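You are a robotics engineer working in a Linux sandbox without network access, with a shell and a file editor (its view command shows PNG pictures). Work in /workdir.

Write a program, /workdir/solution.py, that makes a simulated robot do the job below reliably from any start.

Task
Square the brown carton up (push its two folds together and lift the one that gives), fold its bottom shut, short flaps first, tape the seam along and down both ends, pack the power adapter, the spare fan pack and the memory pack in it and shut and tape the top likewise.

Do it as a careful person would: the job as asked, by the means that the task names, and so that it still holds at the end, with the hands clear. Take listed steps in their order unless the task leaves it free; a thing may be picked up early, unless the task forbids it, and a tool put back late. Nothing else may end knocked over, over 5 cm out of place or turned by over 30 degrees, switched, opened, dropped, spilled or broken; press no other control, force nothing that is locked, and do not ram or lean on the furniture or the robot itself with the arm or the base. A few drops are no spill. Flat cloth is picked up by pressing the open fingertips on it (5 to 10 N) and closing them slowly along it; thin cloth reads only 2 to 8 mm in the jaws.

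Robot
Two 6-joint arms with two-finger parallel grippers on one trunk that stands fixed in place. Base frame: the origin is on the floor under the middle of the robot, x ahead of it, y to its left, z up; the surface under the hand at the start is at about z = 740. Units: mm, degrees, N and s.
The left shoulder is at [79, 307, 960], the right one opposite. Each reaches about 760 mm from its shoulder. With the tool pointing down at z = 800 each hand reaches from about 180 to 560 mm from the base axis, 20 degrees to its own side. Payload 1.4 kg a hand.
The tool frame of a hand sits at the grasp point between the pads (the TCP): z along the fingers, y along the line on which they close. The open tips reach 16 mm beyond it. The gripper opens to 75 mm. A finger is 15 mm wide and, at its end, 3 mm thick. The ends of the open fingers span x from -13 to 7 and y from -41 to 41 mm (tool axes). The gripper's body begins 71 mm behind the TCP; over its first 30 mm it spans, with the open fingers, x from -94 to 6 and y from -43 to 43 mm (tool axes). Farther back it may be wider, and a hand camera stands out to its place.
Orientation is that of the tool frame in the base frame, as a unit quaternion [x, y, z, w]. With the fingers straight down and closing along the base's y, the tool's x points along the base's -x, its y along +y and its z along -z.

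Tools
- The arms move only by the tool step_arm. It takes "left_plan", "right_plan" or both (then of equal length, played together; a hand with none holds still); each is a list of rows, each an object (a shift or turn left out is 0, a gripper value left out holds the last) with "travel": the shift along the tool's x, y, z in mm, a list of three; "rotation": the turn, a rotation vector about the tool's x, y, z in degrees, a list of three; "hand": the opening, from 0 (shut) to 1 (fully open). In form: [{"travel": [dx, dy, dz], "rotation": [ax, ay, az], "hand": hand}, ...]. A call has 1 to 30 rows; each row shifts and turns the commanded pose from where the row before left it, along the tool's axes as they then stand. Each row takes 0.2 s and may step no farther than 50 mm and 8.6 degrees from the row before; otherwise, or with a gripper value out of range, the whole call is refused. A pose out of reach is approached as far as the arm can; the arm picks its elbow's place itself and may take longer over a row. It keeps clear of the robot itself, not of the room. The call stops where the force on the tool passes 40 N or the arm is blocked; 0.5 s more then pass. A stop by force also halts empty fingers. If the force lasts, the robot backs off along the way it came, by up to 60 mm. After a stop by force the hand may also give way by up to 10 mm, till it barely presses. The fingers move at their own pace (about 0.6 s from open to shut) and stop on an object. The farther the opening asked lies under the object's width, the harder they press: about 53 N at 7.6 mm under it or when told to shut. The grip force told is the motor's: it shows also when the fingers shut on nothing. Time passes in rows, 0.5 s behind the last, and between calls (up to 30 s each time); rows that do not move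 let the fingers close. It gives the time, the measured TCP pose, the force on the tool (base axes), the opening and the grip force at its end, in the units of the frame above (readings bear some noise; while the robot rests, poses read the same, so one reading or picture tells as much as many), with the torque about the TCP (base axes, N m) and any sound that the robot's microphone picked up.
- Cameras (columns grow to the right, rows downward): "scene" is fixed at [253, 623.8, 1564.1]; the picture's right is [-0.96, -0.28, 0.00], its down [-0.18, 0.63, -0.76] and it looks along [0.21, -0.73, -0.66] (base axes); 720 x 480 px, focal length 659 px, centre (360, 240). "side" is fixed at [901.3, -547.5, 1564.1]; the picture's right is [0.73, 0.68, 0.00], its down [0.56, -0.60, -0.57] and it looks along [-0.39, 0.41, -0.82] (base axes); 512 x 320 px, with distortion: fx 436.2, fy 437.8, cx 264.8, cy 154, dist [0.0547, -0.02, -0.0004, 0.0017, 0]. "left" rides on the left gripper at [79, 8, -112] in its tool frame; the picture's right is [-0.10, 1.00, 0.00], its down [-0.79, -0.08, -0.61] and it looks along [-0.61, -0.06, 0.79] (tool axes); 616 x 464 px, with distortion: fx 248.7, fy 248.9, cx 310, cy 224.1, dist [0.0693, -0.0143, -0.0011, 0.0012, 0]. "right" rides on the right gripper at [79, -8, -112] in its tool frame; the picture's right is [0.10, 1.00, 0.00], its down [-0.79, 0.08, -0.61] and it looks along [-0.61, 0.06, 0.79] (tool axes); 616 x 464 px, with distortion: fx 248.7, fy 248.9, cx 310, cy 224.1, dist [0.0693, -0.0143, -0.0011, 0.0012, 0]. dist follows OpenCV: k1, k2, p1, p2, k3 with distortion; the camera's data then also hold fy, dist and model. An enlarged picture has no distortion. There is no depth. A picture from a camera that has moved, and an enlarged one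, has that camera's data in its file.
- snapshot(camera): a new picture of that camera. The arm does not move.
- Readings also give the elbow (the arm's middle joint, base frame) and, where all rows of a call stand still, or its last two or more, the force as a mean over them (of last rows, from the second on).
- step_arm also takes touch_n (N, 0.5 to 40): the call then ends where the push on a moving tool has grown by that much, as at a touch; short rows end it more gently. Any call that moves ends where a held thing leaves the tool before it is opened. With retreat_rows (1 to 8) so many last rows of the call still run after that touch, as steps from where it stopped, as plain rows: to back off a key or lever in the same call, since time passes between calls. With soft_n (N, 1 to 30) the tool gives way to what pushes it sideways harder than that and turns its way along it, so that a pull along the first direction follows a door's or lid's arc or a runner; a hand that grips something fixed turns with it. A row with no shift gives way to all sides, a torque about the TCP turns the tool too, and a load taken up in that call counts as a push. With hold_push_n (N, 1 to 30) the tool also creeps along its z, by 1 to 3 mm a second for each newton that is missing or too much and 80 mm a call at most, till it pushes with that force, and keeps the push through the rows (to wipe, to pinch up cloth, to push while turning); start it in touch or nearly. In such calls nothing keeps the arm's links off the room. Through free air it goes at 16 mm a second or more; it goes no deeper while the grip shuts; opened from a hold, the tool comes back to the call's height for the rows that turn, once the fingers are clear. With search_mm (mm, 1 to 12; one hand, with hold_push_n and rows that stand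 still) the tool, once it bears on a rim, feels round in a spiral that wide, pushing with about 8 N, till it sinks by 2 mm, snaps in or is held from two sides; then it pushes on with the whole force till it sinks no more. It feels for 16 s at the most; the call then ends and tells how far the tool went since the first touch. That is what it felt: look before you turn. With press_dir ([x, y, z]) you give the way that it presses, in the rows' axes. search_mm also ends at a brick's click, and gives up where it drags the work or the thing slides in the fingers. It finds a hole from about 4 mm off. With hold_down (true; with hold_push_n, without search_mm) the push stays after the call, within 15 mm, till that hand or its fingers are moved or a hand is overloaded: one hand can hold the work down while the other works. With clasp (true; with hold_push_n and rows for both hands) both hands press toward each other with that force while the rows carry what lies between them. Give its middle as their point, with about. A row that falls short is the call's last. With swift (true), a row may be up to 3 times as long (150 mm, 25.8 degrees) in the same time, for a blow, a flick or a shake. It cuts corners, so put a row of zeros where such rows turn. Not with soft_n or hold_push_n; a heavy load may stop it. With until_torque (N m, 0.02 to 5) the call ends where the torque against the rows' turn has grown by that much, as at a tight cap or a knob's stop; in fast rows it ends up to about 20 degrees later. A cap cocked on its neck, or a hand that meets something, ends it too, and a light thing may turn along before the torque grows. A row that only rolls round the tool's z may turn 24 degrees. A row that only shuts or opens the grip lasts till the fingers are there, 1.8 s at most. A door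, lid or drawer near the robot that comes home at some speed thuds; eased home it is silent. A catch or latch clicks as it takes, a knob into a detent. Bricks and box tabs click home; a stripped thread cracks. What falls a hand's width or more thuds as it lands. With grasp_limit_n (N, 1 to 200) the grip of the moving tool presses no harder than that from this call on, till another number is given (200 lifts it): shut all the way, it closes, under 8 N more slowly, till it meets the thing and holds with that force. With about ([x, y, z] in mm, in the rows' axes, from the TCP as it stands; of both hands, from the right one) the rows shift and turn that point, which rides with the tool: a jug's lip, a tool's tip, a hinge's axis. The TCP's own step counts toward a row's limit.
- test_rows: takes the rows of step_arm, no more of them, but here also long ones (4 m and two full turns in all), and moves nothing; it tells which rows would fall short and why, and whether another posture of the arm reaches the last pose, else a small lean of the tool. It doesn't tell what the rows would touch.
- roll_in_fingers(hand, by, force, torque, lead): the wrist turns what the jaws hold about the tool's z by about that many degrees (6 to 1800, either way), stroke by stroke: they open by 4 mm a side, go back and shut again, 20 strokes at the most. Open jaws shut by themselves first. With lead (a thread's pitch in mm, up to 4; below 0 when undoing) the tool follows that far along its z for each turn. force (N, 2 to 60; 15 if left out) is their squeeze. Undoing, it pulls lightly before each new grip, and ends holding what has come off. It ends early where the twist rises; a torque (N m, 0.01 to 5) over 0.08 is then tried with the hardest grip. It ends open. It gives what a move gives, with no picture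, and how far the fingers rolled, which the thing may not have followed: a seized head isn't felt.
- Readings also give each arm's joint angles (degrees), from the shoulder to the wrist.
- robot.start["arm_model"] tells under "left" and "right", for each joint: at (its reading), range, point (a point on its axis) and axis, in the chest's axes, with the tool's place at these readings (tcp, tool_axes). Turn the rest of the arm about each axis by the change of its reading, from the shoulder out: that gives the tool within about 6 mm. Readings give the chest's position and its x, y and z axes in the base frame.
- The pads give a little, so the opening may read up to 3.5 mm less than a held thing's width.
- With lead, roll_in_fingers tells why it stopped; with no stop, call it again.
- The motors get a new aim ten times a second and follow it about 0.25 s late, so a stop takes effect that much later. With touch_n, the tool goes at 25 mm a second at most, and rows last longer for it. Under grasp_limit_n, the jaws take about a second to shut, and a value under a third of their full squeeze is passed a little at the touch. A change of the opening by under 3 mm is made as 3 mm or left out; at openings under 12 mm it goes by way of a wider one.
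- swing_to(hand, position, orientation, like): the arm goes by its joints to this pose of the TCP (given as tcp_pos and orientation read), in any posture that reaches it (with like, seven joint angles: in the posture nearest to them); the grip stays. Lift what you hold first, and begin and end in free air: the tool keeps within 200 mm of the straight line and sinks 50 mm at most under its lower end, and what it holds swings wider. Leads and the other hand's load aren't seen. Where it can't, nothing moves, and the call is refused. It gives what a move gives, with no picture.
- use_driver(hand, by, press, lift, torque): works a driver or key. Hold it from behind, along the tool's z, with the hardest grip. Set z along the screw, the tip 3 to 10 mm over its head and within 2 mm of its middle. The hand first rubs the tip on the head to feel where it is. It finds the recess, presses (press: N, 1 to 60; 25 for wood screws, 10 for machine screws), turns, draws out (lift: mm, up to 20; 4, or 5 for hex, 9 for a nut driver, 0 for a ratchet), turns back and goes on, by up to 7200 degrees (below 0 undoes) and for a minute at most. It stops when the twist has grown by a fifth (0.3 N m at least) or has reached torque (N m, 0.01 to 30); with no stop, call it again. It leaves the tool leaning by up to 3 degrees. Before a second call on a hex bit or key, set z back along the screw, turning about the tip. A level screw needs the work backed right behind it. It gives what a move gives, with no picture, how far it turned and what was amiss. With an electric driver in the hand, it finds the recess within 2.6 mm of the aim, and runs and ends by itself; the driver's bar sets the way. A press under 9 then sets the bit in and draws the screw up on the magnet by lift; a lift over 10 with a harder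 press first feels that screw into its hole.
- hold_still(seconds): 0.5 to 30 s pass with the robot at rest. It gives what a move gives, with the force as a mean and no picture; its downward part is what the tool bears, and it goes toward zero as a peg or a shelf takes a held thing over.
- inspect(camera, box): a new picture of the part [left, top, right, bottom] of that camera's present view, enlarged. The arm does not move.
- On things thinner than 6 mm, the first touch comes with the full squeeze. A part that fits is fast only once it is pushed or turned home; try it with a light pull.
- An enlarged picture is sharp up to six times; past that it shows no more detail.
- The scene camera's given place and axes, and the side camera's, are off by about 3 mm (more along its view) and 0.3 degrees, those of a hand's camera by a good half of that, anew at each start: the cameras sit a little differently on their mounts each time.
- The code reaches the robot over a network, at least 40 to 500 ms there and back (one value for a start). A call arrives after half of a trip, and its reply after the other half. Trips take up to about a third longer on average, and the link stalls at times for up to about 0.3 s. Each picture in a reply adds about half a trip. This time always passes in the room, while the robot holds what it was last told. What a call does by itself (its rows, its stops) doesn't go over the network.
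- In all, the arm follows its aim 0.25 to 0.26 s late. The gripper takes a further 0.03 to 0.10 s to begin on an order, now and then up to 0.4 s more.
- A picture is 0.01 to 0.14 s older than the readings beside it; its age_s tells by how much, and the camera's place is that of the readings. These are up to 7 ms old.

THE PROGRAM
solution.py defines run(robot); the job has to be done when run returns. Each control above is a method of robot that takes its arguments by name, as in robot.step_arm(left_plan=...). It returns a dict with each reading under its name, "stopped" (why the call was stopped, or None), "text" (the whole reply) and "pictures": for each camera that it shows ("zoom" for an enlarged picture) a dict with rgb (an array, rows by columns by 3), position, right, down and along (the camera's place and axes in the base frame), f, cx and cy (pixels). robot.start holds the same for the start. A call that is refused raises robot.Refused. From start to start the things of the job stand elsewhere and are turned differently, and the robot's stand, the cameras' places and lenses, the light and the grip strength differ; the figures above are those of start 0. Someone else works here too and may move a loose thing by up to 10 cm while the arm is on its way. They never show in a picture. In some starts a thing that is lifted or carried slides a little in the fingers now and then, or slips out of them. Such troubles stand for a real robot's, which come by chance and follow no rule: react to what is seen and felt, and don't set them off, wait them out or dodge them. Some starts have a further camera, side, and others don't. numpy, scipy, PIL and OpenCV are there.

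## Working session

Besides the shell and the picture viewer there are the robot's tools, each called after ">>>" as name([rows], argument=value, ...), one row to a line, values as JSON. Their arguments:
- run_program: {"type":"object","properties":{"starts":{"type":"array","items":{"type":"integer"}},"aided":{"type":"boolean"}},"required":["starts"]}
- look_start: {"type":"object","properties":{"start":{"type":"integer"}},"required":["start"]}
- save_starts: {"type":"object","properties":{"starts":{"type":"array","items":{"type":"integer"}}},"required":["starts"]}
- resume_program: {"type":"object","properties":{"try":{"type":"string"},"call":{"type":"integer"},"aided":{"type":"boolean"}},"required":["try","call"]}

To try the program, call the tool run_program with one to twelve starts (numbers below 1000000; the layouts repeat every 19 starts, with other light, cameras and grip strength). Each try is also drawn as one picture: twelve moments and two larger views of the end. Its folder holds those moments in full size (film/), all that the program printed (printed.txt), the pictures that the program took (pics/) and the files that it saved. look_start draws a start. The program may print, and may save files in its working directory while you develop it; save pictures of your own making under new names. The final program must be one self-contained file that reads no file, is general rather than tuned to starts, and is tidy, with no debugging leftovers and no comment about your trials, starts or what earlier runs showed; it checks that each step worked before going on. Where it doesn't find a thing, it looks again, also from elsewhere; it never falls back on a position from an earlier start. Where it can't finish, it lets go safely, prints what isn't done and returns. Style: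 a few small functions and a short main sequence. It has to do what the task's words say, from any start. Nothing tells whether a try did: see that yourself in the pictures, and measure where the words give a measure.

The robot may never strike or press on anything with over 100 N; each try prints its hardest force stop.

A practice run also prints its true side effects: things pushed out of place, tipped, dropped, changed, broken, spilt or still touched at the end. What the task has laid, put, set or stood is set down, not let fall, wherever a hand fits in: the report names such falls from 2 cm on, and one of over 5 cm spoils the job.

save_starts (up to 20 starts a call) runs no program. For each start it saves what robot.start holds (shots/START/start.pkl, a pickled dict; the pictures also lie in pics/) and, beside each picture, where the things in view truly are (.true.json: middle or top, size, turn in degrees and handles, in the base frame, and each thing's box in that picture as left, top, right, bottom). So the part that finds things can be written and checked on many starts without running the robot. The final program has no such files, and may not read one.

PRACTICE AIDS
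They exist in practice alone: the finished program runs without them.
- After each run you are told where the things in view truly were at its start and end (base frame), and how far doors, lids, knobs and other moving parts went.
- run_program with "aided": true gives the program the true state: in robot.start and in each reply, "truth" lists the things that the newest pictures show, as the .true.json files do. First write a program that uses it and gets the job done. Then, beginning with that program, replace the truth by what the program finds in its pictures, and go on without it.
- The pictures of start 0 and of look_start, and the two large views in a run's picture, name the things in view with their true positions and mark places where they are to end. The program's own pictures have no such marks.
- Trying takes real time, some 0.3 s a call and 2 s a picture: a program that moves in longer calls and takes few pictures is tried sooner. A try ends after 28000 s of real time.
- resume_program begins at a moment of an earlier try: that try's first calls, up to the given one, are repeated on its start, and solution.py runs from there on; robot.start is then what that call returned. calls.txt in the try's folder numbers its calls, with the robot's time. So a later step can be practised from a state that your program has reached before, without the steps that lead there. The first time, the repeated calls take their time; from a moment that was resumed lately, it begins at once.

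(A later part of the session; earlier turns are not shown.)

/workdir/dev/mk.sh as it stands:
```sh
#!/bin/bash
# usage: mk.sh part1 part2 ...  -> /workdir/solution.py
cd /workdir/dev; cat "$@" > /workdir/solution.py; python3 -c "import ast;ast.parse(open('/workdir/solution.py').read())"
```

```bash
cd /workdir && ls && wc -l src/*.py && cat mk.sh && cat src/h_pack.py
```

```text
dev
ed.py
last.sh
log.sh
mk.sh
pics
pics.sh
rep.sh
rr.sh
runs
shots
solution.py
src
start0
tools_view.py
v
  212 src/a_geo.py
  212 src/b_rig.py
  390 src/c_vision.py
  135 src/d_cell.py
  156 src/e_look.py
  136 src/f_square.py
   69 src/f_turn.py
  110 src/g_flaps.py
  207 src/h_pack.py
  197 src/i_tape.py
   58 src/j_main.py
  146 src/z_dbg.py
 2028 total
#!/bin/bash
# mk.sh [extra.py]: final program, or with the debug part and an extra file
cd /workdir/src; cat [a-x]_*.py > /workdir/solution.py
if [ -n "$1" ]; then cat z_dbg.py /workdir/dev/$1 >> /workdir/solution.py; fi
python3 -c "import ast;ast.parse(open('/workdir/solution.py').read())"


# ---------------------------------------------------------------- carrying things, and packing

SLANTS = ((0, 0), (0, 10), (0, -10), (0.5, -16), (-0.5, 16), (0.6, -24), (-0.6, 24))
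BERTHS = {'power adapter': (37, 0, 20), 'fan pack': (-29, 0, -20), 'memory pack': (-22, 26, -12)}


def room_at(arm, thing, T, more=(), width=75):
    """What the joints and the open hand have to spare at these poses by a thing, and above them. Below 0 it won't do."""
    q, above = arm.joints(T), arm.joints(raised(T, 60))
    gap = arm.clearance(q, width, [*arm.cell.obstacles(but=[thing])[1:], *more])
    return np.minimum(np.minimum(joint_margin(q), joint_margin(above)) - 4, gap - 2)


def take(arm, thing, choose_hold, width, thickness, force, away=raised):
    """Grip a thing that lies on the board, by the hold that choose_hold() gives, and lift it a little."""
    approach(thing, width, lambda: {arm: away(thing.place @ choose_hold(), 60)})
    hold = choose_hold()
    T = thing.place @ hold
    arm.move(away(T, 38), step=15)
    arm.move(T, step=8)
    arm.stay(8, 0, grasp_limit_n=force)
    if not -5 < arm.width - thickness < 4 + 25 * math.hypot(hold[0, 1], hold[2, 1]):
        arm.stay(4, width)
        arm.move(away(T, 60), step=12)
        raise Trouble(f'the {thing.name} is not gripped')
    arm.source = thing.place
    arm.carry(thing, hold)
    arm.move(raised(T, 15), step=6, turn=4)


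def let_go(arm, width):
    T = arm.aim
    arm.held.expect(np.r_[4, 4, 1, 0.4, 0.4, 3], (arm.place @ inv(arm.hold), arm.held.values))
    arm.carry(None)
    arm.move(T, step=15, turn=5)
    arm.stay(5, width)


def put(arm, place, width, away=raised):
    """Lay what a hand holds on the board."""
    thing, T = arm.held, place @ arm.hold
    arm.move(raised(T, 15), step=15, turn=4)
    arm.move(raised(T, -1), step=5)
    let_go(arm, width)
    thing.place = lying_at(thing, *thing.place[:2, 3], heading(thing.place))
    arm.move(away(T, 60), step=15)


def put_back(arm):
    arm.go(raised(arm.source @ arm.hold, 60))
    put(arm, arm.source, min(arm.width + 30, 75))


def size_of(pack):
    return 2 * pack.skin().max(0)


def pack_holds(pack, leans=(42, 45), slants=((0, 0),)):
    """Holds across a pack, with the fingers leaning along it. For more reach they may be tilted across it and swung aside."""
    length, width, height = size_of(pack)
    return np.array([pose((0, 0, max((width / 2 + 14) * abs(sin(tilt * height)) - 3, 0)), rot(Z, end + swing) @ rot(X, tilt * height))
                     @ pose((12 if swing else 40 - length / 2, 0, 5 - height / 2 + 16 * cos(a)), aim((-sin(a), 0, -cos(a)), X))
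                     for tilt, swing in slants for a in leans for end in (0, 180)])


def shifting_holds(arm, pack):
    """The plainest holds by which a hand can take a pack where it lies."""
    holds = pack_holds(pack, (8, 16, 0, 24, -8, 32, -16, 40, -24, 46), SLANTS)
    return holds[room_at(arm, pack, pack.place @ holds) > 0][:16]


def best_hold(arm, pack, holds, *places):
    """The first of the holds that leaves most to spare at all these places."""
    room = np.min([room_at(arm, pack, place @ holds) for place in places], 0) if len(holds) else [-1]
    if max(room) < -3:
        raise Trouble(f'the {pack.name} lies where it cannot be gripped')
    return holds[np.argmax(np.minimum(room, 6))]


def packable(pack, place):
    """Whether the left hand can take a pack from there as it must go into the carton."""
    carton = box_around(station(pack.cell), CORNERS * (120, 90, 121))
    return room_at(pack.cell.left, pack, place @ pack_holds(pack), [carton]).max() > 3


def in_the_way(pack, places):
    """How far a pack at these places would reach in where the carton is to be opened, or to be stood and turned over."""
    cell, carton = pack.cell, pack.cell.carton
    zones = [box_around(station(cell), block((-135, -115, -400), (135, 150, 0)))]
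    if carton.lies:
        zones.append(box_around(under(carton), block((-125, -330, -200), (125, 165, 200))))
    rim = np.vstack([pack.skin(), pack.skin() * (0, 1, 1)])
    return -np.min([box_gap(apply(places, rim), zone).min(-1) for zone in zones], 0)


def room_round(thing, places):
    """How far a thing at these places would be from the other things and from the board's edge."""
    corners = apply(places, np.vstack([thing.skin() * (a, 1, 1) for a in (1, 0.4, 0)]))
    gaps = np.min([box_gap(corners, box).min(-1) for box in thing.cell.obstacles(but=[thing])[1:]], 0)
    return np.where(thing.cell.on_board(corners, -12).all(-1), gaps, -1)


def parking(arm, pack, holds):
    """The best free place to which a hand can shift a pack by one of these holds, to be packed from there; or None."""
    cell, here = pack.cell, pack.place
    x, y, turn = (a.ravel() for a in np.meshgrid(np.arange(-150, 151, 25), np.arange(60, 411, 25), np.arange(-90, 91, 15)))
    places = flat_pose(x + cell.board.place[0, 3], y + cell.board.place[1, 3], here[2, 3], heading(here) + turn)
    gaps, spare = room_round(pack, places), joint_margin(cell.left.joints(places[:, None] @ pack_holds(pack))).max(1)
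    cost = np.linalg.norm(places[:, :2, 3] - here[:2, 3], axis=1) + np.abs(turn) + 6 * np.maximum(45 - gaps, 0)
    cost += 6 * np.maximum(45 - spare, 0) + 30 * np.maximum(in_the_way(pack, places) + 12, 0) * (arm is cell.left)
    allowed = (gaps > 15) & (joint_margin(arm.joints(places[:, None] @ holds)) > 8).any(1)
    best = [k for k in sorted(np.flatnonzero(allowed), key=cost.__getitem__)[:150] if room_at(arm, pack, places[k] @ holds).max() > 3]
    return places[min(best, key=lambda k: cost[k] + 250 * (not packable(pack, places[k])))] if best else None


def drag(pack):
    """With a finger tip on its top, slide a pack that cannot be gripped to where there is more room for that."""
    cell, grips = pack.cell, pack_holds(pack, (0, 20, 40))
    places = pose([rot(Z, way) @ X * far for far in (50, 80, 110) for way in range(0, 360, 15)]) @ pack.place
    room = np.max([room_at(arm, pack, places[:, None] @ grips).max(1) for arm in cell.arms.values()], 0)
    gaps = np.minimum(room_round(pack, places), room_round(pack, (places + pack.place) / 2) + 15)
    shift = pose(places[np.argmax(np.minimum(room, 15) + 3 * np.minimum(gaps, 20)), :3, 3] - pack.place[:3, 3])
    fingers = tip_at(apply(pack.place, (0, 0, size_of(pack)[2] / 2)), TURNS)
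    rooms = {arm: np.min([room_at(arm, pack, T, cell.obstacles()[:1], 0) for T in (fingers, shift @ fingers)], 0) for arm in cell.arms.values()}
    arm = max(rooms, key=lambda arm: rooms[arm].max())
    if rooms[arm].max() < 0:
        raise Trouble(f'the {pack.name} is out of reach')
    hold = inv(pack.place) @ fingers[np.argmax(np.minimum(rooms[arm], 10))]
    approach(pack, 0, lambda: {arm: raised(pack.place @ hold, 60)})
    T = pack.place @ hold
    pack.expect(FOUND, (shift @ pack.place, pack.values))
    arm.move(raised(T, 10), *[arm.pushing(P, -3.5 * Z, (0, 0, 16)) for P in (T, shift @ T)], raised(shift @ T, 60), step=6)


def park(pack):
    """Shift a pack to a better place."""
    cell, width = pack.cell, size_of(pack)[1]
    for arm in (cell.left, cell.right):
        holds = shifting_holds(arm, pack)
        place = parking(arm, pack, holds)
        if place is not None:
            take(arm, pack, lambda: best_hold(arm, pack, holds, pack.place, place), width + 25, width, 18)
            arm.move(raised(pack.place @ arm.hold, 48), step=20)
            arm.go(raised(place @ arm.hold, 48))
            put(arm, place, width + 25)
            break
    else:
        drag(pack)
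    rest(cell.right)
    find(cell.left, pack, 280)


def make_room(cell):
    """Shift the packs that lie in the carton's way, or so that they could not be packed from there."""
    for pack in cell.packs * 3:
        if in_the_way(pack, pack.place) > 0 or not packable(pack, pack.place):
            park(pack)


def stow(cell, pack):
    """Lay a pack in the open carton, well away from the left flap. The hand goes in aslant, with its camera."""
    arm, carton = cell.left, cell.carton
    (length, width, height), (side, floor, tilt) = size_of(pack), BERTHS[pack.name]
    take(arm, pack, lambda: best_hold(arm, pack, pack_holds(pack), pack.place), width + 25, width, 18)
    berth = pose((length / 2 - 101, side, floor - 41 + (height * cos(tilt) + width * abs(sin(tilt))) / 2), rot(X, tilt))
    inside = berth @ pack_holds(pack, [45])[0]
    way = [pose((x, y, z), inside[:3, :3]) for x, y, z in ((40, side / 2, 165), (-25, side / 2, 142), (-59, side / 2, 110), (-59, side, floor + 15))]
    arm.move(raised(arm.aim, 40), step=15)
    approach(carton, None, lambda: {arm: carton.place @ way[0]})
    arm.move(*[carton.place @ T for T in way[1:]], step=12)
    arm.move(carton.place @ inside, step=6)
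    let_go(arm, width + 12)
    arm.move(*[carton.place @ T for T in way[::-1]], step=12)


def lies_inside(pack):
    """Whether a look down into the carton shows the pack's colour there, and not just card in the shade."""
    cell = pack.cell
    spots = np.stack(np.meshgrid(np.arange(-106, 107, 4), np.arange(-72, 73, 4), -15), -1)[:, :, 0]
    for aside in (0, 0.25, -0.25):
        view = find(cell.left, cell.carton, 330, cell.carton.place[:3, :3] @ (-abs(aside), aside, -1), 2 * SURE)
        cell.single_out(view, pack)
        pixels = view.project(apply(cell.carton.place, spots))
        colours = sample(view.rgb, pixels).reshape(-1, 3)
        unlike_card = np.ptp(np.log((colours + 8) / (commonest(colours) + 8)), axis=1) > 0.2
        area = 16 * (unlike_card & (sample(pack.colours(view)[1] * view.inside, pixels).ravel() > 0.3)).sum()
        log('INSIDE', pack.name, round(area / np.prod(size_of(pack)[:2]), 2))
        if area > 0.2 * np.prod(size_of(pack)[:2]):
            return True
    return False


def pack_in(cell, name):
    pack, = (pack for pack in cell.packs if pack.name == name)
    for _ in range(4):
        if box_gap(pack.place[:3, 3], cell.carton.box()) < 10 and lies_inside(pack):
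            cell.packs.remove(pack)
            return
        recentre(cell)
        find(cell.left, pack, 280)
        for _ in range(3):
            if not packable(pack, pack.place):
                park(pack)
        stow(cell, pack)
    raise Trouble(f'the {name} does not end up in the carton')
```

```bash
cd /workdir && cat src/j_main.py && cat dev/x4.py 2>/dev/null || cat x4.py
```

```text
# ---------------------------------------------------------------- the job

def draw_back(arm):
    """Set down what a hand holds, and lift the hand clear."""
    above = arm.eased(raised(backed(arm.place, 25), 60), margin=4)
    if arm.pressing:
        arm.lift_off(above)
    elif arm.held is arm.cell.carton:
        set_down(arm, station(arm.cell))
    elif arm.held:
        arm.move(above, step=12)
        put_back(arm)
    else:
        if arm.cell.last[arm.name + '_grip_force'] > 5 and arm.width > 1.5:
            arm.stay(4, arm.width + 30)
        arm.move(above, step=12)


def withdraw(cell):
    """Bring both hands to rest, empty."""
    for action, arm in itertools.product((draw_back, rest), (cell.left, cell.right)):
        for _ in range(3):
            with contextlib.suppress(Trouble):
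                action(arm)
                break


def attempt(cell, step, *arguments, tries=5):
    """Do a step; after trouble draw back, look at the carton and take the step up again. Tells whether it was done."""
    for count in range(tries):
        try:
            if count and step is not survey:
                doubt_flaps(cell.carton)
                look_over(cell)
            step(cell, *arguments)
            return True
        except Trouble as trouble:
            print(f'Trouble: {trouble}.')
            withdraw(cell)
    return False


STEPS = [('find the things', survey), ('make room', make_room), ('square the carton up', set_up),
         ('fold its bottom shut', shut_flaps), ('tape its bottom', tape), ('turn it over', turn_over),
         *[(f'pack the {name}', pack_in, name) for name in BERTHS],
         ('fold its top shut', shut_flaps), ('tape its top', tape)]


def run(robot):
    cell, left_to_do = Cell(robot), list(STEPS)
    while left_to_do and attempt(cell, *left_to_do[0][1:]):
        left_to_do.pop(0)
    if cell.gun_home is not None and not attempt(cell, return_gun):
        left_to_do.append(('put the tape gun back',))
    withdraw(cell)
    print('Not done: ' + ', '.join(step[0] for step in left_to_do) + '.' if left_to_do else 'The carton is packed and taped.')
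def doing(cell, step, *a, **k):
    if not attempt(cell, step, *a, **k): raise RuntimeError('gave up')
def drags(cell):
    p = cell.packs[1]; rest(cell.right); find(cell.left, p, 280)
    for k in range(2):
        a = p.place[:3, 3].copy(); drag(p); b = p.place[:3, 3].copy(); find(cell.left, p, 280); log('DRAG', ints(a), ints(b), ints(p.place[:3, 3]), heading(p.place))
def run(robot):
    steps(begin(robot), ('surveyed', 0), ('dragged', drags), ('room', lambda c: doing(c, make_room)))
```

```bash
cd /workdir && cat src/a_geo.py src/b_rig.py
```

```text
"""Squares a flat carton up, shuts and tapes its bottom, packs three things in it, and shuts and tapes its top.

Lengths are in mm, angles in degrees, forces in N. A pose is a 4 x 4 matrix in the base frame.
The carton's frame has X along the seam toward the robot's left, Y toward the front wall and Z toward the flaps in work.
"""
import collections
import contextlib
import heapq
import itertools
import math
import re

import cv2
import numpy as np
from scipy.spatial.distance import cdist
from scipy.spatial.transform import Rotation


class Trouble(Exception):
    """A step did not work."""


# ---------------------------------------------------------------- geometry

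X, Y, Z = np.eye(3)
CORNERS = np.array(list(itertools.product((-1.0, 1.0), repeat=3)))


def sin(degrees):
    return np.sin(np.radians(degrees))


def cos(degrees):
    return np.cos(np.radians(degrees))


def angle(y, x):
    return np.degrees(np.arctan2(y, x))


def unit(v):
    return np.asarray(v, float) / np.linalg.norm(v)


def rot(axis, degrees):
    """Rotation about an axis; a stack of them for an array of angles."""
    K = np.cross(np.eye(3), unit(axis))
    a = np.asarray(degrees, float)[..., None, None]
    return np.eye(3) + sin(a) * K + (1 - cos(a)) * (K @ K)


def rotvec(R):
    return Rotation.from_matrix(R).as_rotvec(degrees=True)


def from_rotvec(v):
    return Rotation.from_rotvec(np.array(v, float), degrees=True).as_matrix()


def pose(p=(0, 0, 0), R=np.eye(3)):
    T = np.zeros(np.broadcast_shapes(np.shape(p)[:-1], R.shape[:-2]) + (4, 4))
    T[..., :3, :3], T[..., :3, 3], T[..., 3, 3] = R, p, 1
    return T


def flat_pose(x, y, z, yaw):
    return pose(np.stack(np.broadcast_arrays(x, y, z), -1), rot(Z, yaw))


def heading(T):
    return angle(T[1, 0], T[0, 0])


def raised(T, height):
    return pose((0, 0, height)) @ T


def backed(T, distance):
    """A tool pose, drawn back along the fingers."""
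    return T @ pose((0, 0, -distance))


def inv(T):
    return np.linalg.inv(T)


def apply(T, points):
    points = np.asarray(points, float)
    if points.ndim == 1:
        return T[..., :3, :3] @ points + T[..., :3, 3]
    return points @ np.swapaxes(T[..., :3, :3], -1, -2) + T[..., None, :3, 3]


def between(A, B, t):
    return pose(A[:3, 3] + t * (B[:3, 3] - A[:3, 3]), A[:3, :3] @ from_rotvec(t * rotvec(A[:3, :3].T @ B[:3, :3])))


def nudged(T, change):
    """T, shifted by change[:3] and turned about its own origin by change[3:6]."""
    return pose(T[:3, 3] + change[:3], from_rotvec(change[3:6]) @ T[:3, :3])


def nudge_between(A, B):
    return np.r_[B[:3, 3] - A[:3, 3], rotvec(B[:3, :3] @ A[:3, :3].T)]


def aim(z, x):
    """Tool axes with the fingers along z and the camera's side as near to x as may be."""
    z = unit(z)
    x = unit(np.asarray(x, float) - z * np.dot(x, z))
    return np.column_stack([x, np.cross(z, x), z])


def tip_at(p, R):
    """Tool pose that puts the finger tips at p."""
    return backed(pose(p, R), 16)


def block(low, high):
    return np.where(CORNERS < 0, low, high).astype(float)


def drum(x, y, radius, low, high, sides=24):
    a = np.arange(sides) * 360 / sides
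    return np.array([(x + radius * cos(b), y + radius * sin(b), z) for b in a for z in (low, high)])


def box_around(T, points):
    """The box with the axes of T that holds these points of T's frame: its pose and half its size."""
    low, high = np.min(points, 0), np.max(points, 0)
    return T @ pose((low + high) / 2), (high - low) / 2


def box_gap(points, box):
    """Distance of points from a box, below zero inside it."""
    d = np.abs(apply(inv(box[0]), points)) - box[1]
    return np.linalg.norm(np.maximum(d, 0), axis=-1) + np.minimum(d.max(-1), 0)


# ---------------------------------------------------------------- the arms

SIDE = {'left': 1.0, 'right': -1.0}
OTHER = {'left': 'right', 'right': 'left'}
LIMITS = np.array([[-148, 173], [-88, 118], [24, 175], [-88, 88], [2, 178], [-118, 118]], float)
STIFFNESS = np.array([80e3, 80e3, 80e3, 10e3, 10e3, 10e3])
LEVERS = np.array([7, 7, 6, 4, 3, 2])
NUDGES = np.array(list(itertools.product(range(-60, 61, 5), range(-60, 61, 5), range(-60, 61, 10))))
DOWN = aim(-Z, -X)
BEAM = block((-130, -480, 780), (160, 480, 850))
POLE = block((-110, -45, 780), (-15, 45, 1700))


def mount(hand):
    return np.array([60, 300 * SIDE[hand], 960])


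def link_frames(hand, q):
    """Frames of the arm's links, from the shoulder to the tool, at joint angles q."""
    s, q = -SIDE[hand], np.moveaxis(q, -1, 0)
    T, frames = pose(mount(hand), rot(Z, s * q[0])), []
    for shift, axis, turn in (((20, 0, 0), Y, q[1]), ((0, 0, 264), Y, q[2]), ((-60, 0, 245), Y, q[3]),
                              ((0, 0, 74), X, s * (q[4] - 90)), ((0, 0, 35.3), Z, s * q[5]), ((44, 0, 131), Z, 0)):
        T = T @ pose(shift, rot(axis, turn))
        frames.append(T)
    return frames


def joints_for(hand, T):
    """Elbow-up joint angles for tool poses. Beyond the arm's length the elbow's angle falls below its limit."""
    s = -SIDE[hand]
    w = np.moveaxis(apply(T, (-44, 0, -166.3)) - mount(hand), -1, 0)
    yaw = angle(w[1], w[0])
    R = rot(Z, -yaw) @ T[..., :3, :3]
    swing = -np.degrees(np.arcsin(np.clip(R[..., 1, 2], -1, 1)))
    pitch = (angle(R[..., 0, 2], R[..., 2, 2]) + 45) % 360 - 45
    r, z = np.hypot(w[0], w[1]) - 20 - 74 * sin(pitch), w[2] - 74 * cos(pitch)
    upper, fore = 264.0, math.hypot(60, 245)
    reach = (r * r + z * z - upper ** 2 - fore ** 2) / (2 * upper * fore)
    bend = np.degrees(np.arccos(np.clip(reach, -1, 1))) - 100 * np.maximum(reach - 1, 0)
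    shoulder = angle(r, z) - angle(fore * sin(bend), upper + fore * cos(bend))
    elbow = bend + angle(60, 245)
    return np.stack([s * yaw, shoulder, elbow, pitch - shoulder - elbow, s * swing + 90, s * angle(R[..., 1, 0], R[..., 1, 1])], -1)


def joint_margin(q):
    return np.minimum(q - LIMITS[:, 0], LIMITS[:, 1] - q).min(-1)


def joint_torques(hand, q, point, force, torque=0.0):
    """Torques (N mm) at the joints from a force at a point of the tool."""
    s, f = -SIDE[hand], link_frames(hand, q)
    axes = [s * Z, f[0][:3, 1], f[1][:3, 1], f[2][:3, 1], s * f[3][:3, 0], s * f[4][:3, 2]]
    origins = [mount(hand)] + [T[:3, 3] for T in f[:5]]
    return np.array([a @ (np.cross(point - o, force) + torque) for a, o in zip(axes, origins)])


def hand_parts(hand, width):
    """Corners of the convex parts of a hand in its tool frame: the fingers, the body and the camera."""
    w = width / 2
    finger = np.array([(-4, w, 16), (4, w, 16), (-4, w + 3, 16), (4, w + 3, 16), (-16, w, -5), (-16, w + 6, -5), (6, w + 8, -5),
                       (-45, w + 8, -30), (6, w + 15, -30), (-84, w, -64), (-84, w + 12, -64), (6, w, -64), (6, w + 26, -62)])
    camera = np.array([79, 8 * SIDE[hand], -112]) + 17 * CORNERS
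    return [finger, finger * (1, -1, 1), block((-94, -48, -101), (6, 48, -66)), camera]


def arm_balls(hand, q, width, load=np.zeros((0, 3))):
    """Middles and radii of balls that cover the arm from the elbow on, with what the hand holds."""
    f = link_frames(hand, q)
    skin = np.vstack(hand_parts(hand, width) + [load, [(-44, y, z) for y in (-48, 48) for z in (-66, -101)], [(-94, 0, -85), (35, 0, -120)]])
    groups = ((f[5], skin, 0), (f[5], [(-44, 0, -125), (-44, 0, -165)], 38), (f[2], [(0, 0, 74), (0, 0, 37), (0, 0, 0)], 48),
              (f[1], [(-60, 0, z) for z in range(0, 220, 50)], 42))
    return np.concatenate([apply(T, p) for T, p, _ in groups], -2), np.concatenate([[r] * len(p) for _, p, r in groups])


# ---------------------------------------------------------------- moving

class Arm:
    """One arm. Its poses are true ones: the errors of its readings, as far as the pictures have shown them, are taken off.

    The errors are the offsets of its joints (6), the lean (2) and shift (3) of its foot, and the seat of its camera (6)."""

    SPREAD = (0.6, 0.7, 0.6, 2.5, 1.2, 2.5, 0.4, 0.5, 3, 3, 3, 1.5, 1.5, 1.5, 0.2, 0.2, 0.2)
    PLAY = np.r_[0.15, 0.15, 0.15, 0.3, 0.3, 0.6, np.zeros(11)]

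    def __init__(self, cell, name):
        self.cell, self.name = cell, name
        self.errors = np.r_[0, 1.0, 0.4, 0, 0, 0, 0, -1.1, np.zeros(9)]
        self.foot = self.foot_for(self.errors)
        self.held, self.hold, self.source, self.pressing = None, None, None, False
        self.was_told(self.reading)

    def foot_for(self, errors):
        home, lean = pose((340, 280 * SIDE[self.name], 960), DOWN), pose(R=from_rotvec((errors[6], errors[7], 0)))
        bent = lean @ link_frames(self.name, joints_for(self.name, home) + errors[:6])[-1]
        return pose(errors[8:11] + home[:3, 3] - bent[:3, 3]) @ lean

    def correct(self, change):
        self.errors = self.errors + change
        self.foot = self.foot_for(self.errors)

    def camera(self, given, errors):
        """True pose of the hand's camera, from the one given with its picture."""
        tool = self.foot_for(errors) @ link_frames(self.name, self.q + errors[:6])[-1]
        return tool @ nudged(inv(self.reading) @ given, errors[11:])

    def joints(self, T):
        return joints_for(self.name, inv(self.foot) @ T) - self.errors[:6]

    def tool(self, q):
        return self.foot @ link_frames(self.name, q + self.errors[:6])[-1]

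    @property
    def reading(self):
        last = self.cell.last
        return pose(last[self.name + '_tcp_pos'], Rotation.from_quat(last[self.name + '_orientation']).as_matrix())

    @property
    def q(self):
        return joints_for(self.name, self.reading)

    @property
    def place(self):
        return self.tool(self.q)

    @property
    def aim(self):
        return self.tool(self.order)

    @property
    def tip(self):
        return apply(self.place, (0, 0, 16))

    @property
    def width(self):
        return self.cell.last[self.name + '_gripper_width']

    @property
    def force(self):
        return np.array(self.cell.last[self.name + '_wrist_force'])

    @property
    def other(self):
        return self.cell.arms[OTHER[self.name]]

    def give(self, q, force, point):
        """How far the soft joints give way to a force at a point of the tool."""
        at = apply(link_frames(self.name, q)[-1], point)
        return np.degrees(joint_torques(self.name, q, at, np.asarray(force, float)) / STIFFNESS)

    def sag(self, q):
        if self.held is None:
            return np.zeros(6)
        return self.give(q, -self.held.weight * Z, apply(inv(self.hold), self.held.middle))

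    def pushing(self, T, force, point=(0, 0, 0)):
        """The aim with which the tool, held up at T, pushes with this force."""
        q = self.joints(T)
        return self.tool(q + self.give(q, force, point))

    def was_told(self, T):
        """Note the aim that the robot has for this arm, in terms of its readings."""
        q = joints_for(self.name, T)
        self.sent, self.order = T, q + self.sag(q)

    def aims(self, path):
        """The poses to tell the robot for a path of joint angles, beginning with the one that it has."""
        return np.array([self.sent] + [link_frames(self.name, q - self.sag(q))[-1] for q in path])

    def move(self, *poses, width=None, **options):
        self.cell.move({self: poses}, widths={self: width}, **options)

    def stay(self, rows=3, width=None, **options):
        self.cell.play({self: np.tile(self.order, (rows, 1))}, {self: width}, **options)

    def go(self, T, width=None):
        """Go to T by a free way."""
        self.cell.play({self: paced(self, route(self, self.joints(T)))}, {self: width})

    def hold_down(self, force):
        self.pressing = True
        self.stay(15, hold_push_n=force, press_dir=(self.reading[:3, :3].T @ -Z).tolist(), hold_down=True)

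    def lift_off(self, *poses):
        """Leave a hold_down. The robot has shifted the aim by itself; the force tells by how much."""
        wrench = np.r_[self.force, 1000 * np.array(self.cell.last[self.name + '_torque'])]
        bend = np.degrees(joint_torques(self.name, self.q, self.reading[:3, 3], wrench[:3], wrench[3:]) / STIFFNESS)
        self.was_told(link_frames(self.name, self.q - bend)[-1])
        self.pressing = False
        self.move(*poses)
        self.was_told(self.reading)

    def carry(self, thing, hold=None):
        """Take up a load, or none. What the robot was told stays as it is, so that the next move eases the weight on or off."""
        self.held, self.hold = thing, hold
        self.was_told(self.sent)

    def lose_hold(self):
        """What the hand held has slipped out. It is believed to lie below, till it is looked for."""
        thing = self.held
        thing.fall(self.place @ inv(self.hold))
        thing.fallen = True
        self.carry(None)
        raise Trouble(f'the {thing.name} slipped out of the {self.name} hand')

    def balls(self, q, width=None):
        load = np.zeros((0, 3)) if self.held is None else apply(inv(self.hold), self.held.skin())
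        middles, radii = arm_balls(self.name, q + self.errors[:6], self.width if width is None else width, load)
        return apply(self.foot, middles), radii

    def clearance(self, q, width=None, boxes=None):
        """Least distance from things, from the other arm and from its own upper arm, at these joint angles."""
        middles, radii = self.balls(q, width)
        others, their_radii = self.other.balls(self.other.q)
        gaps = [box_gap(middles, box) for box in (self.cell.obstacles() if boxes is None else boxes)]
        gaps.append((cdist(middles.reshape(-1, 3), others) - their_radii - 15).min(1).reshape(middles.shape[:-1]))
        for name, angles, top, radius in ((self.name, q, 150, 52), (self.other.name, self.other.q, 250, 72)):
            upper = apply(link_frames(name, angles)[0], [(0, 0, z) for z in range(-50, top + 1, 50)])
            gaps.append(np.linalg.norm(middles[..., None, :] - upper[..., None, :, :], axis=-1).min(-1) - radius)
        return (np.min(gaps, 0) - radii).min(-1)

    def eased(self, T, point=(0, 0, 16), margin=12.0):
        """T, turned about a point of the tool as little as the reach asks."""
        if joint_margin(self.joints(T)) >= margin:
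            return T
        choices = pose(apply(T, point), from_rotvec(NUDGES) @ T[:3, :3]) @ pose(-np.asarray(point, float))
        return choices[np.argmin(np.linalg.norm(NUDGES, axis=1) + 10 * np.maximum(margin - joint_margin(self.joints(choices)), 0))]


def route(arm, goal):
    """Corners of a way through the joint angles that keeps clear of things; an A* search that tests its edges late."""
    ends = np.array([arm.order, goal])
    lifted = [backed(raised(T, up), back) for T in arm.tool(ends) for up, back in ((60, 0), (130, 0), (0, 70), (70, 70))]
    dice = arm.cell.dice
    spots = ends[0] + dice.random((500, 1)) * (goal - ends[0]) + dice.normal(size=(500, 6)) * (20, 25, 30, 30, 25, 30)
    spots = np.vstack([arm.joints(np.array(lifted)), spots])
    spots = spots[joint_margin(spots) > 3]
    boxes = arm.cell.obstacles()
    spots = np.vstack([ends, spots[arm.clearance(spots, boxes=boxes) > 30][:70]])
    length, end_gaps = cdist(spots * LEVERS, spots * LEVERS), arm.clearance(ends, boxes=boxes)

    def lack(a, b):
        q = np.linspace(spots[a], spots[b], int(length[a, b] / 15) + 2)
        needed = np.minimum(28, (end_gaps - 2 + 0.15 * cdist(q * LEVERS, ends * LEVERS)).min(1))
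        return np.maximum(needed - arm.clearance(q, boxes=boxes), 0).max()

    queue, done = [(0.0, 0.0, (0,), True)], set()
    while True:
        _, cost, way, tested = heapq.heappop(queue)
        if way[-1] in done:
            continue
        if not tested:
            cost += 40 * lack(*way[-2:])
            heapq.heappush(queue, (cost + length[way[-1], 1], cost, way, True))
        elif way[-1] != 1:
            done.add(way[-1])
            for k, leg in enumerate(length[way[-1]] + 20):
                heapq.heappush(queue, (cost + leg + length[k, 1], cost + leg, way + (k,), False))
        elif max(map(lack, way, way[1:])) > 20:
            raise Trouble(f'the {arm.name} hand has no free way')
        else:
            return spots[list(way)]


def paced(arm, corners):
    """Joint angles, row by row, along a way, with a short halt at each corner."""
    path = []
    for a, b in zip(corners, corners[1:]):
        share = np.linspace(0, 1, 40)
        T = arm.tool(a + share[:, None] * (b - a))
        rows = np.r_[0, np.cumsum(rows_between(T[:-1], T[1:], *((32, 7) if arm.held is None else (20, 4.5))))]
        path += [a + s * (b - a) for s in np.interp(np.linspace(0, rows[-1], int(rows[-1]) + 2)[1:], rows, share)] + [b]


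def rows_between(A, B, step, turn):
    gap = inv(A) @ B
    return np.maximum(np.linalg.norm(gap[..., :3, 3], axis=-1) / step, np.linalg.norm(rotvec(gap[..., :3, :3]), axis=-1) / turn)


def plan_for(aims, width):
    rows = [{'travel': step[:3, 3].tolist(), 'rotation': rotvec(step[:3, :3]).tolist()} for step in inv(aims[:-1]) @ aims[1:]]
    if width is not None:
        rows[0]['hand'] = float(np.clip(width / 75, 0, 1))
    return rows
```

```bash
cd /workdir && cat src/d_cell.py src/e_look.py
```

```text
# ---------------------------------------------------------------- the work cell

BOARD_SHAPE = [block((-180, y, -1), (180, y + 220, 0)) for y in (-440, -220, 0, 220)]
PACKS = (('fan pack', blue_colours, (85, 56, 26)), ('power adapter', black_colours, (108, 46, 30)), ('memory pack', green_colours, (92, 44, 20)))
FELL_SHORT = r'(\w+) hand out of reach.*?row (\d+).*?short by ([\d.]+) mm'
RAN_EMPTY = r'row (\d+) \((\w+).*left the tool'


class Cell:
    """The robot and the things before it."""

    def __init__(self, robot):
        self.robot, self.last, self.gun_home = robot, robot.start, None
        self.dice = np.random.default_rng(0)
        self.arms = {name: Arm(self, name) for name in SIDE}
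        self.left, self.right, self.scene = self.arms['left'], self.arms['right'], SceneCamera()
        self.board = Thing(self, 'board', board_colours, BOARD_SHAPE, range(-12, 13, 4))
        self.carton, self.gun = Carton(self), Gun(self)
        self.packs = [Thing(self, name, colours, [CORNERS * size / 2], range(0, 180, 15), 1.0) for name, colours, size in PACKS]
        self.belief = Belief()
        for eye in (self.left, self.right, self.scene):
            self.belief.reset(eye, eye.SPREAD)
        for thing in [self.board, self.carton, self.gun] + self.packs:
            self.belief.reset(thing, np.r_[FOUND, np.full(len(thing.values), 2.0)])

    def send(self, paths, widths, options):
        """One call of the robot. It ends at a row that falls short, and after a stop both arms aim at where they are."""
        aims = {arm: arm.aims(path) for arm, path in paths.items()}
        try:
            self.last = self.robot.step_arm(**{arm.name + '_plan': plan_for(aims[arm], widths.get(arm)) for arm in aims}, **options)
        except self.robot.Refused as refusal:
            raise Trouble(f'a move was refused: {refusal}')
        short = {name: (int(row), float(lack)) for name, row, lack in re.findall(FELL_SHORT, self.last['text'])}
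        row = min([row for row, _ in short.values()], default=-1)
        for arm, T in aims.items():
            share = short[arm.name][1] / (math.dist(T[row, :3, 3], T[row - 1, :3, 3]) + 0.01) if arm.name in short else 0
            arm.was_told(between(T[row], T[row - 1], min(share, 1)))
        for arm in self.arms.values() if self.last['stopped'] else ():
            arm.was_told(arm.reading)
        return self.last['stopped'] or ('out of reach' if short else '')

    def play(self, paths, widths, **options):
        """Run equally long paths of joint angles, one set a row. A stop is trouble, unless it only tells that jaws ran empty as meant."""
        if joint_margin(np.array(list(paths.values()))).min() < 0:
            raise Trouble('a hand cannot reach its aim')
        first = 0
        while first < len(next(iter(paths.values()))):
            stop = self.send({arm: path[first:first + 30] for arm, path in paths.items()}, widths, options)
            emptied = re.search(RAN_EMPTY, stop)
            for arm in self.arms.values():
                if arm.held and (emptied and emptied[2] == arm.name or arm.held is not self.carton and arm.width < 8):
                    arm.lose_hold()
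            if stop and not emptied:
                raise Trouble(f'a move was stopped: {stop}')
            first += int(emptied[1]) - 1 if emptied else 30

    def move(self, goals, step=30.0, turn=7.0, widths=None, **options):
        """Move one or both hands straight through the poses given for them."""
        paths = {arm: [arm.aim] for arm in goals}
        for poses in zip(*goals.values()):
            legs = [(path, path[-1], T) for path, T in zip(paths.values(), poses)]
            rows = int(max(rows_between(A, B, step, turn) for _, A, B in legs)) + 1
            for path, A, B in legs:
                path += [between(A, B, (k + 1) / rows) for k in range(rows)]
        self.play({arm: arm.joints(np.array(path[1:])) for arm, path in paths.items()}, widths or {}, **options)

    def loose_things(self):
        held = [arm.held for arm in self.arms.values()]
        return [thing for thing in [self.carton, self.gun] + self.packs if thing.place is not None and thing not in held]

    def obstacles(self, but=()):
        """Boxes round the table, the robot's stand, the card that leans behind the board, and the things."""
        boxes = [box_around(np.eye(4), points) for points in (block((-500, -2000, 0), (2000, 2000, TOP)), BEAM, POLE)]
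        if self.board.place is not None:
            foot = pose((290 if self.gun.fallen else 197, 0, 0), rot(Y, 24))
            boxes.append(box_around(self.board.place @ foot, block((0, -230, -50), (300, 450, 380))))
        return boxes + [thing.box() for thing in self.loose_things() if thing not in but]

    def on_board(self, points, margin):
        if self.board.place is None:
            return np.ones(np.shape(points)[:-1], bool)
        return (np.abs(apply(inv(self.board.place), points)[..., :2]) < (180 - margin, 440 - margin)).all(-1)

    def view(self, eye):
        self.last = {**self.last, **self.robot.snapshot(camera=eye.name)}
        return self.prepared(eye, self.last['pictures'][eye.name])

    def prepared(self, eye, picture):
        """The view of a picture, with the robot marked in it and the board's colour taken from it."""
        view = View(eye, picture)
        view.hide(BEAM, 2)
        for arm in self.arms.values():
            view.hide_arm(arm)
            if arm.held is not None:
                arm.held.place = arm.place @ inv(arm.hold)
        view.inside = view.free
        return view

    def single_out(self, view, thing):
        view.free = view.inside.copy()
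        for other in [self.carton] if thing is self.gun else [self.carton, self.gun] + self.packs:
            if other is not thing and other.place is not None:
                view.hide(apply(other.place, other.skin()), 3)
        if self.board.place is not None:
            spots = np.stack(np.meshgrid(np.arange(-160, 161, 16), np.arange(-420, 421, 20), 0), -1)[:, :, 0]
            pixels = view.project(apply(self.board.place, spots))
            colours = sample(view.rgb, pixels)[sample(view.free, pixels) > 0.99]
            if len(colours) > 10:
                view.ground = commonest(colours)

    def see(self, view, thing, near=None, reach=160):
        """Measure a thing in a view, and search round about if it is not clearly where it was believed.

        Returns how far off the thing may still be, as seen from that camera: without bound if it was not seen."""
        self.single_out(view, thing)
        guesses = [] if thing.place is None else [(thing.place, thing.values)] + thing.guesses
        fits = self.belief.best_fits(view, thing, guesses)
        if reach and (not fits or thing.guesses and fits[0][0].share < 0.9):
            before = self.belief.covariance.copy()
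            self.belief.loosen(thing, FOUND)
            fits = self.belief.best_fits(view, thing, [fit[1:] for fit in fits] + [
                (T, values) for place, values in guesses or [(near, thing.values)]
                for T in likely_places(view, thing, place if near is None or thing.guesses else near, values, reach)]) or fits
            if not fits:
                self.belief.covariance = before
        if not fits:
            return math.inf
        (fit, thing.place, thing.values), *rivals = fits
        self.belief.update(view, thing, fit)
        rivals = [(nudged(place, rival.change), values + rival.change[6:]) for rival, place, values in rivals]
        thing.guesses = [rival for rival in rivals if thing.offset(*rival) > 25][:3]
        x, y, *_, yaw = np.diag(fit.covariance)[:6]
        return math.sqrt(x + y + yaw * (thing.radius / 57) ** 2)


# ---------------------------------------------------------------- looking for things

TURNS = np.array([rot(Z, way) @ rot(Y, lean) @ rot(Z, roll - way) @ DOWN for lean in range(0, 76, 15)
                  for way in np.linspace(0, 360, 1 + lean // 3, endpoint=False) for roll in range(0, 360, 20)])
SIGHT = unit((-0.22, 0, 1))
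SURE = 4.0
PUSHED = (8, 8, 0.5, 0.3, 0.3, 4)


def outlooks(arm, target, distance):
    """The free joint angles at which the hand's camera faces the target, from this far or, if there are but few, from nearer by."""
    q = np.zeros((0, 6))
    for share in (1, 0.8, 0.65):
        more = arm.joints(pose(target, TURNS) @ pose(-share * distance * SIGHT - (79, 0, -112)))
        more = more[joint_margin(more) > 8]
        q = np.vstack([q, more[arm.clearance(more) > 20]]) if len(more) else q
        if len(q) > 25:
            break
    return q


def viewpoint(arm, thing, target, distance, tried=(), along=None):
    """Joint angles from which the hand's camera has a free view of the target: near by, but unlike those tried."""
    q = outlooks(arm, target, distance)
    if len(q) == 0:
        raise Trouble(f'the {arm.name} hand cannot get a view of the {thing.name}')
    eyes = apply(arm.tool(q), (79, 0, -112))
    rays = np.linspace(eyes, target, 10)[:-1]
    others, radii = arm.other.balls(arm.other.q)
    gaps = [(cdist(rays.reshape(-1, 3), others) - radii - 40).min(1).reshape(rays.shape[:-1])]
    gaps += [box_gap(rays, box) - 15 for box in arm.cell.obstacles(but=[thing])[1:]]
    cost = np.linalg.norm((q - arm.order) * LEVERS, axis=1) + 30 * np.maximum(-np.min(gaps, (0, 1)), 0)
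    cost += 100 * np.maximum(35 - arm.clearance(q), 0) + 40 * arm.cell.dice.random(len(q))
    cost += 2500 * (1 - (target - eyes) @ unit(-Z if along is None else along) / np.linalg.norm(target - eyes, axis=1))
    for earlier in tried:
        cost += 15 * np.maximum(80 - np.linalg.norm((q - earlier) * (1, 1, 1, 1, 1.5, 0.6), axis=1), 0)
    return q[cost.argmin()]


def find(arm, thing, distance=260, along=None, sure=SURE, spot=(0, 0, 0)):
    """Look with a hand's camera, from one place after another, till the thing's place is known well. Returns the last view."""
    cell, tried = arm.cell, []
    cell.belief.loosen(thing, PUSHED)
    spots = itertools.cycle(SIDE[arm.name] * np.array([(70, 320, 0), (-40, 300, 0), (0, 0, 0), (0, -250, 0)]))
    for attempt in range(8):
        near, away = thing.place, distance + 20 * attempt
        if near is None or (attempt > 3 and thing is not cell.carton):
            near, away = lying_at(thing, *apply(cell.board.place, next(spots))[:2]), 420
        tried.append(viewpoint(arm, thing, apply(near, spot), away, tried, along))
        arm.go(arm.tool(tried[-1]))
        view = cell.view(arm)
        doubt = cell.see(view, thing, near, 380 if thing.fallen else 280)
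        spot_packs(cell, view, near)
        if doubt < sure:
            return view
        if doubt == math.inf and thing.fallen:
            thing.fall(thing.place)
        if attempt % 2:
            cell.see(cell.view(cell.scene), thing, near, 450)
    raise Trouble(f'the {thing.name} is not found')


def spot_packs(cell, view, near):
    """Search a view for the packs whose places are not known."""
    for pack in cell.packs:
        if pack.place is None:
            cell.see(view, pack, lying_at(pack, *near[:2, 3]), 480)


def glance(thing, *eyes):
    """Measure a thing anew with cameras that stay where they are. Tells whether one of them saw it."""
    cell = thing.cell
    cell.belief.loosen(thing, PUSHED)
    return min(cell.see(cell.view(eye), thing) for eye in eyes) < 2.5 * SURE


def approach(thing, width, goals):
    """Bring hands to the places that goals() gives by a thing, and follow the thing if it has been moved meanwhile."""
    cell, settled = thing.cell, False
    for _ in range(5):
        before, arms = (thing.place, thing.values), goals()
        for arm, T in arms.items():
            arm.go(T, None if arm.held else width)
        if settled:
            return
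        seen = glance(thing, cell.scene, *arms)
        if not seen:
            find(next(iter(arms)), thing)
        settled = thing.offset(*before) < 15
        if seen and settled:
            return
    raise Trouble(f'the {thing.name} does not lie still')


def check_hold(arm):
    """Measure how the held thing sits in the jaws, in which it may have slid."""
    cell, thing = arm.cell, arm.held
    cell.belief.reset(thing, np.full(6 + len(thing.values), 5.0))
    if cell.see(cell.view(arm), thing, reach=0) < 2 * SURE:
        arm.hold = inv(thing.place) @ arm.place


def rest(arm, width=None):
    """Go out of the way. Hanging free, the arm also shows if the robot's aim is not the one that was noted."""
    arm.go(pose((290, 400 * SIDE[arm.name], 990), rot(Z, 20 * SIDE[arm.name]) @ DOWN), width)
    if rows_between(arm.sent, arm.reading, 9, 4) > 1:
        arm.was_told(arm.reading)


def find_flat_carton(cell):
    """Search the table before the robot with the scene camera, then with the hands' cameras."""
    near, tried = pose((450, -150, TOP + 6), LYING), []
    view = cell.view(cell.scene)
    for arm in (cell.right, cell.left) * 3:
        if cell.see(view, cell.carton, near, 350) < 10:
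            return
        tried.append(viewpoint(arm, cell.carton, near[:3, 3], 420, tried))
        arm.go(arm.tool(tried[-1]))
        view = cell.view(arm)
        if cell.see(view, cell.carton, near, 350) > 10:
            rest(arm)
            view = cell.view(cell.scene)
    raise Trouble('the carton is not found')


def calibrate(arm, looks=4):
    """Look at the flat carton from many sides, which shows the errors of the arm's readings."""
    cell, tried, seen = arm.cell, [], 0
    while seen < looks:
        if len(tried) > 2 * looks:
            raise Trouble(f'the {arm.name} camera does not see the carton')
        tried.append(viewpoint(arm, cell.carton, cell.carton.place[:3, 3], 340, tried, (0.3, -0.3 * SIDE[arm.name], -1)))
        arm.go(arm.tool(tried[-1]))
        view = cell.view(arm)
        seen += cell.see(view, cell.carton) < SURE
        cell.see(view, cell.board)
        spot_packs(cell, view, cell.board.place)


def survey(cell):
    find_flat_carton(cell)
    cell.board.place = flat_pose(*cell.carton.place[:2, 3], TOP, 0)
    cell.belief.reset(cell.board, (40, 40, 0.5, 0.1, 0.1, 4))
    for arm in (cell.left, cell.right):
        rest(arm)
    view = cell.view(cell.scene)
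    cell.see(view, cell.board)
    cell.see(view, cell.gun, lying_at(cell.gun, *cell.board.place[:2, 3]), 480)
    spot_packs(cell, view, cell.board.place)
    for arm, things in ((cell.right, [cell.gun]), (cell.left, cell.packs)):
        calibrate(arm)
        for thing in things:
            find(arm, thing, 300, sure=1.5 * SURE)
        rest(arm)
```

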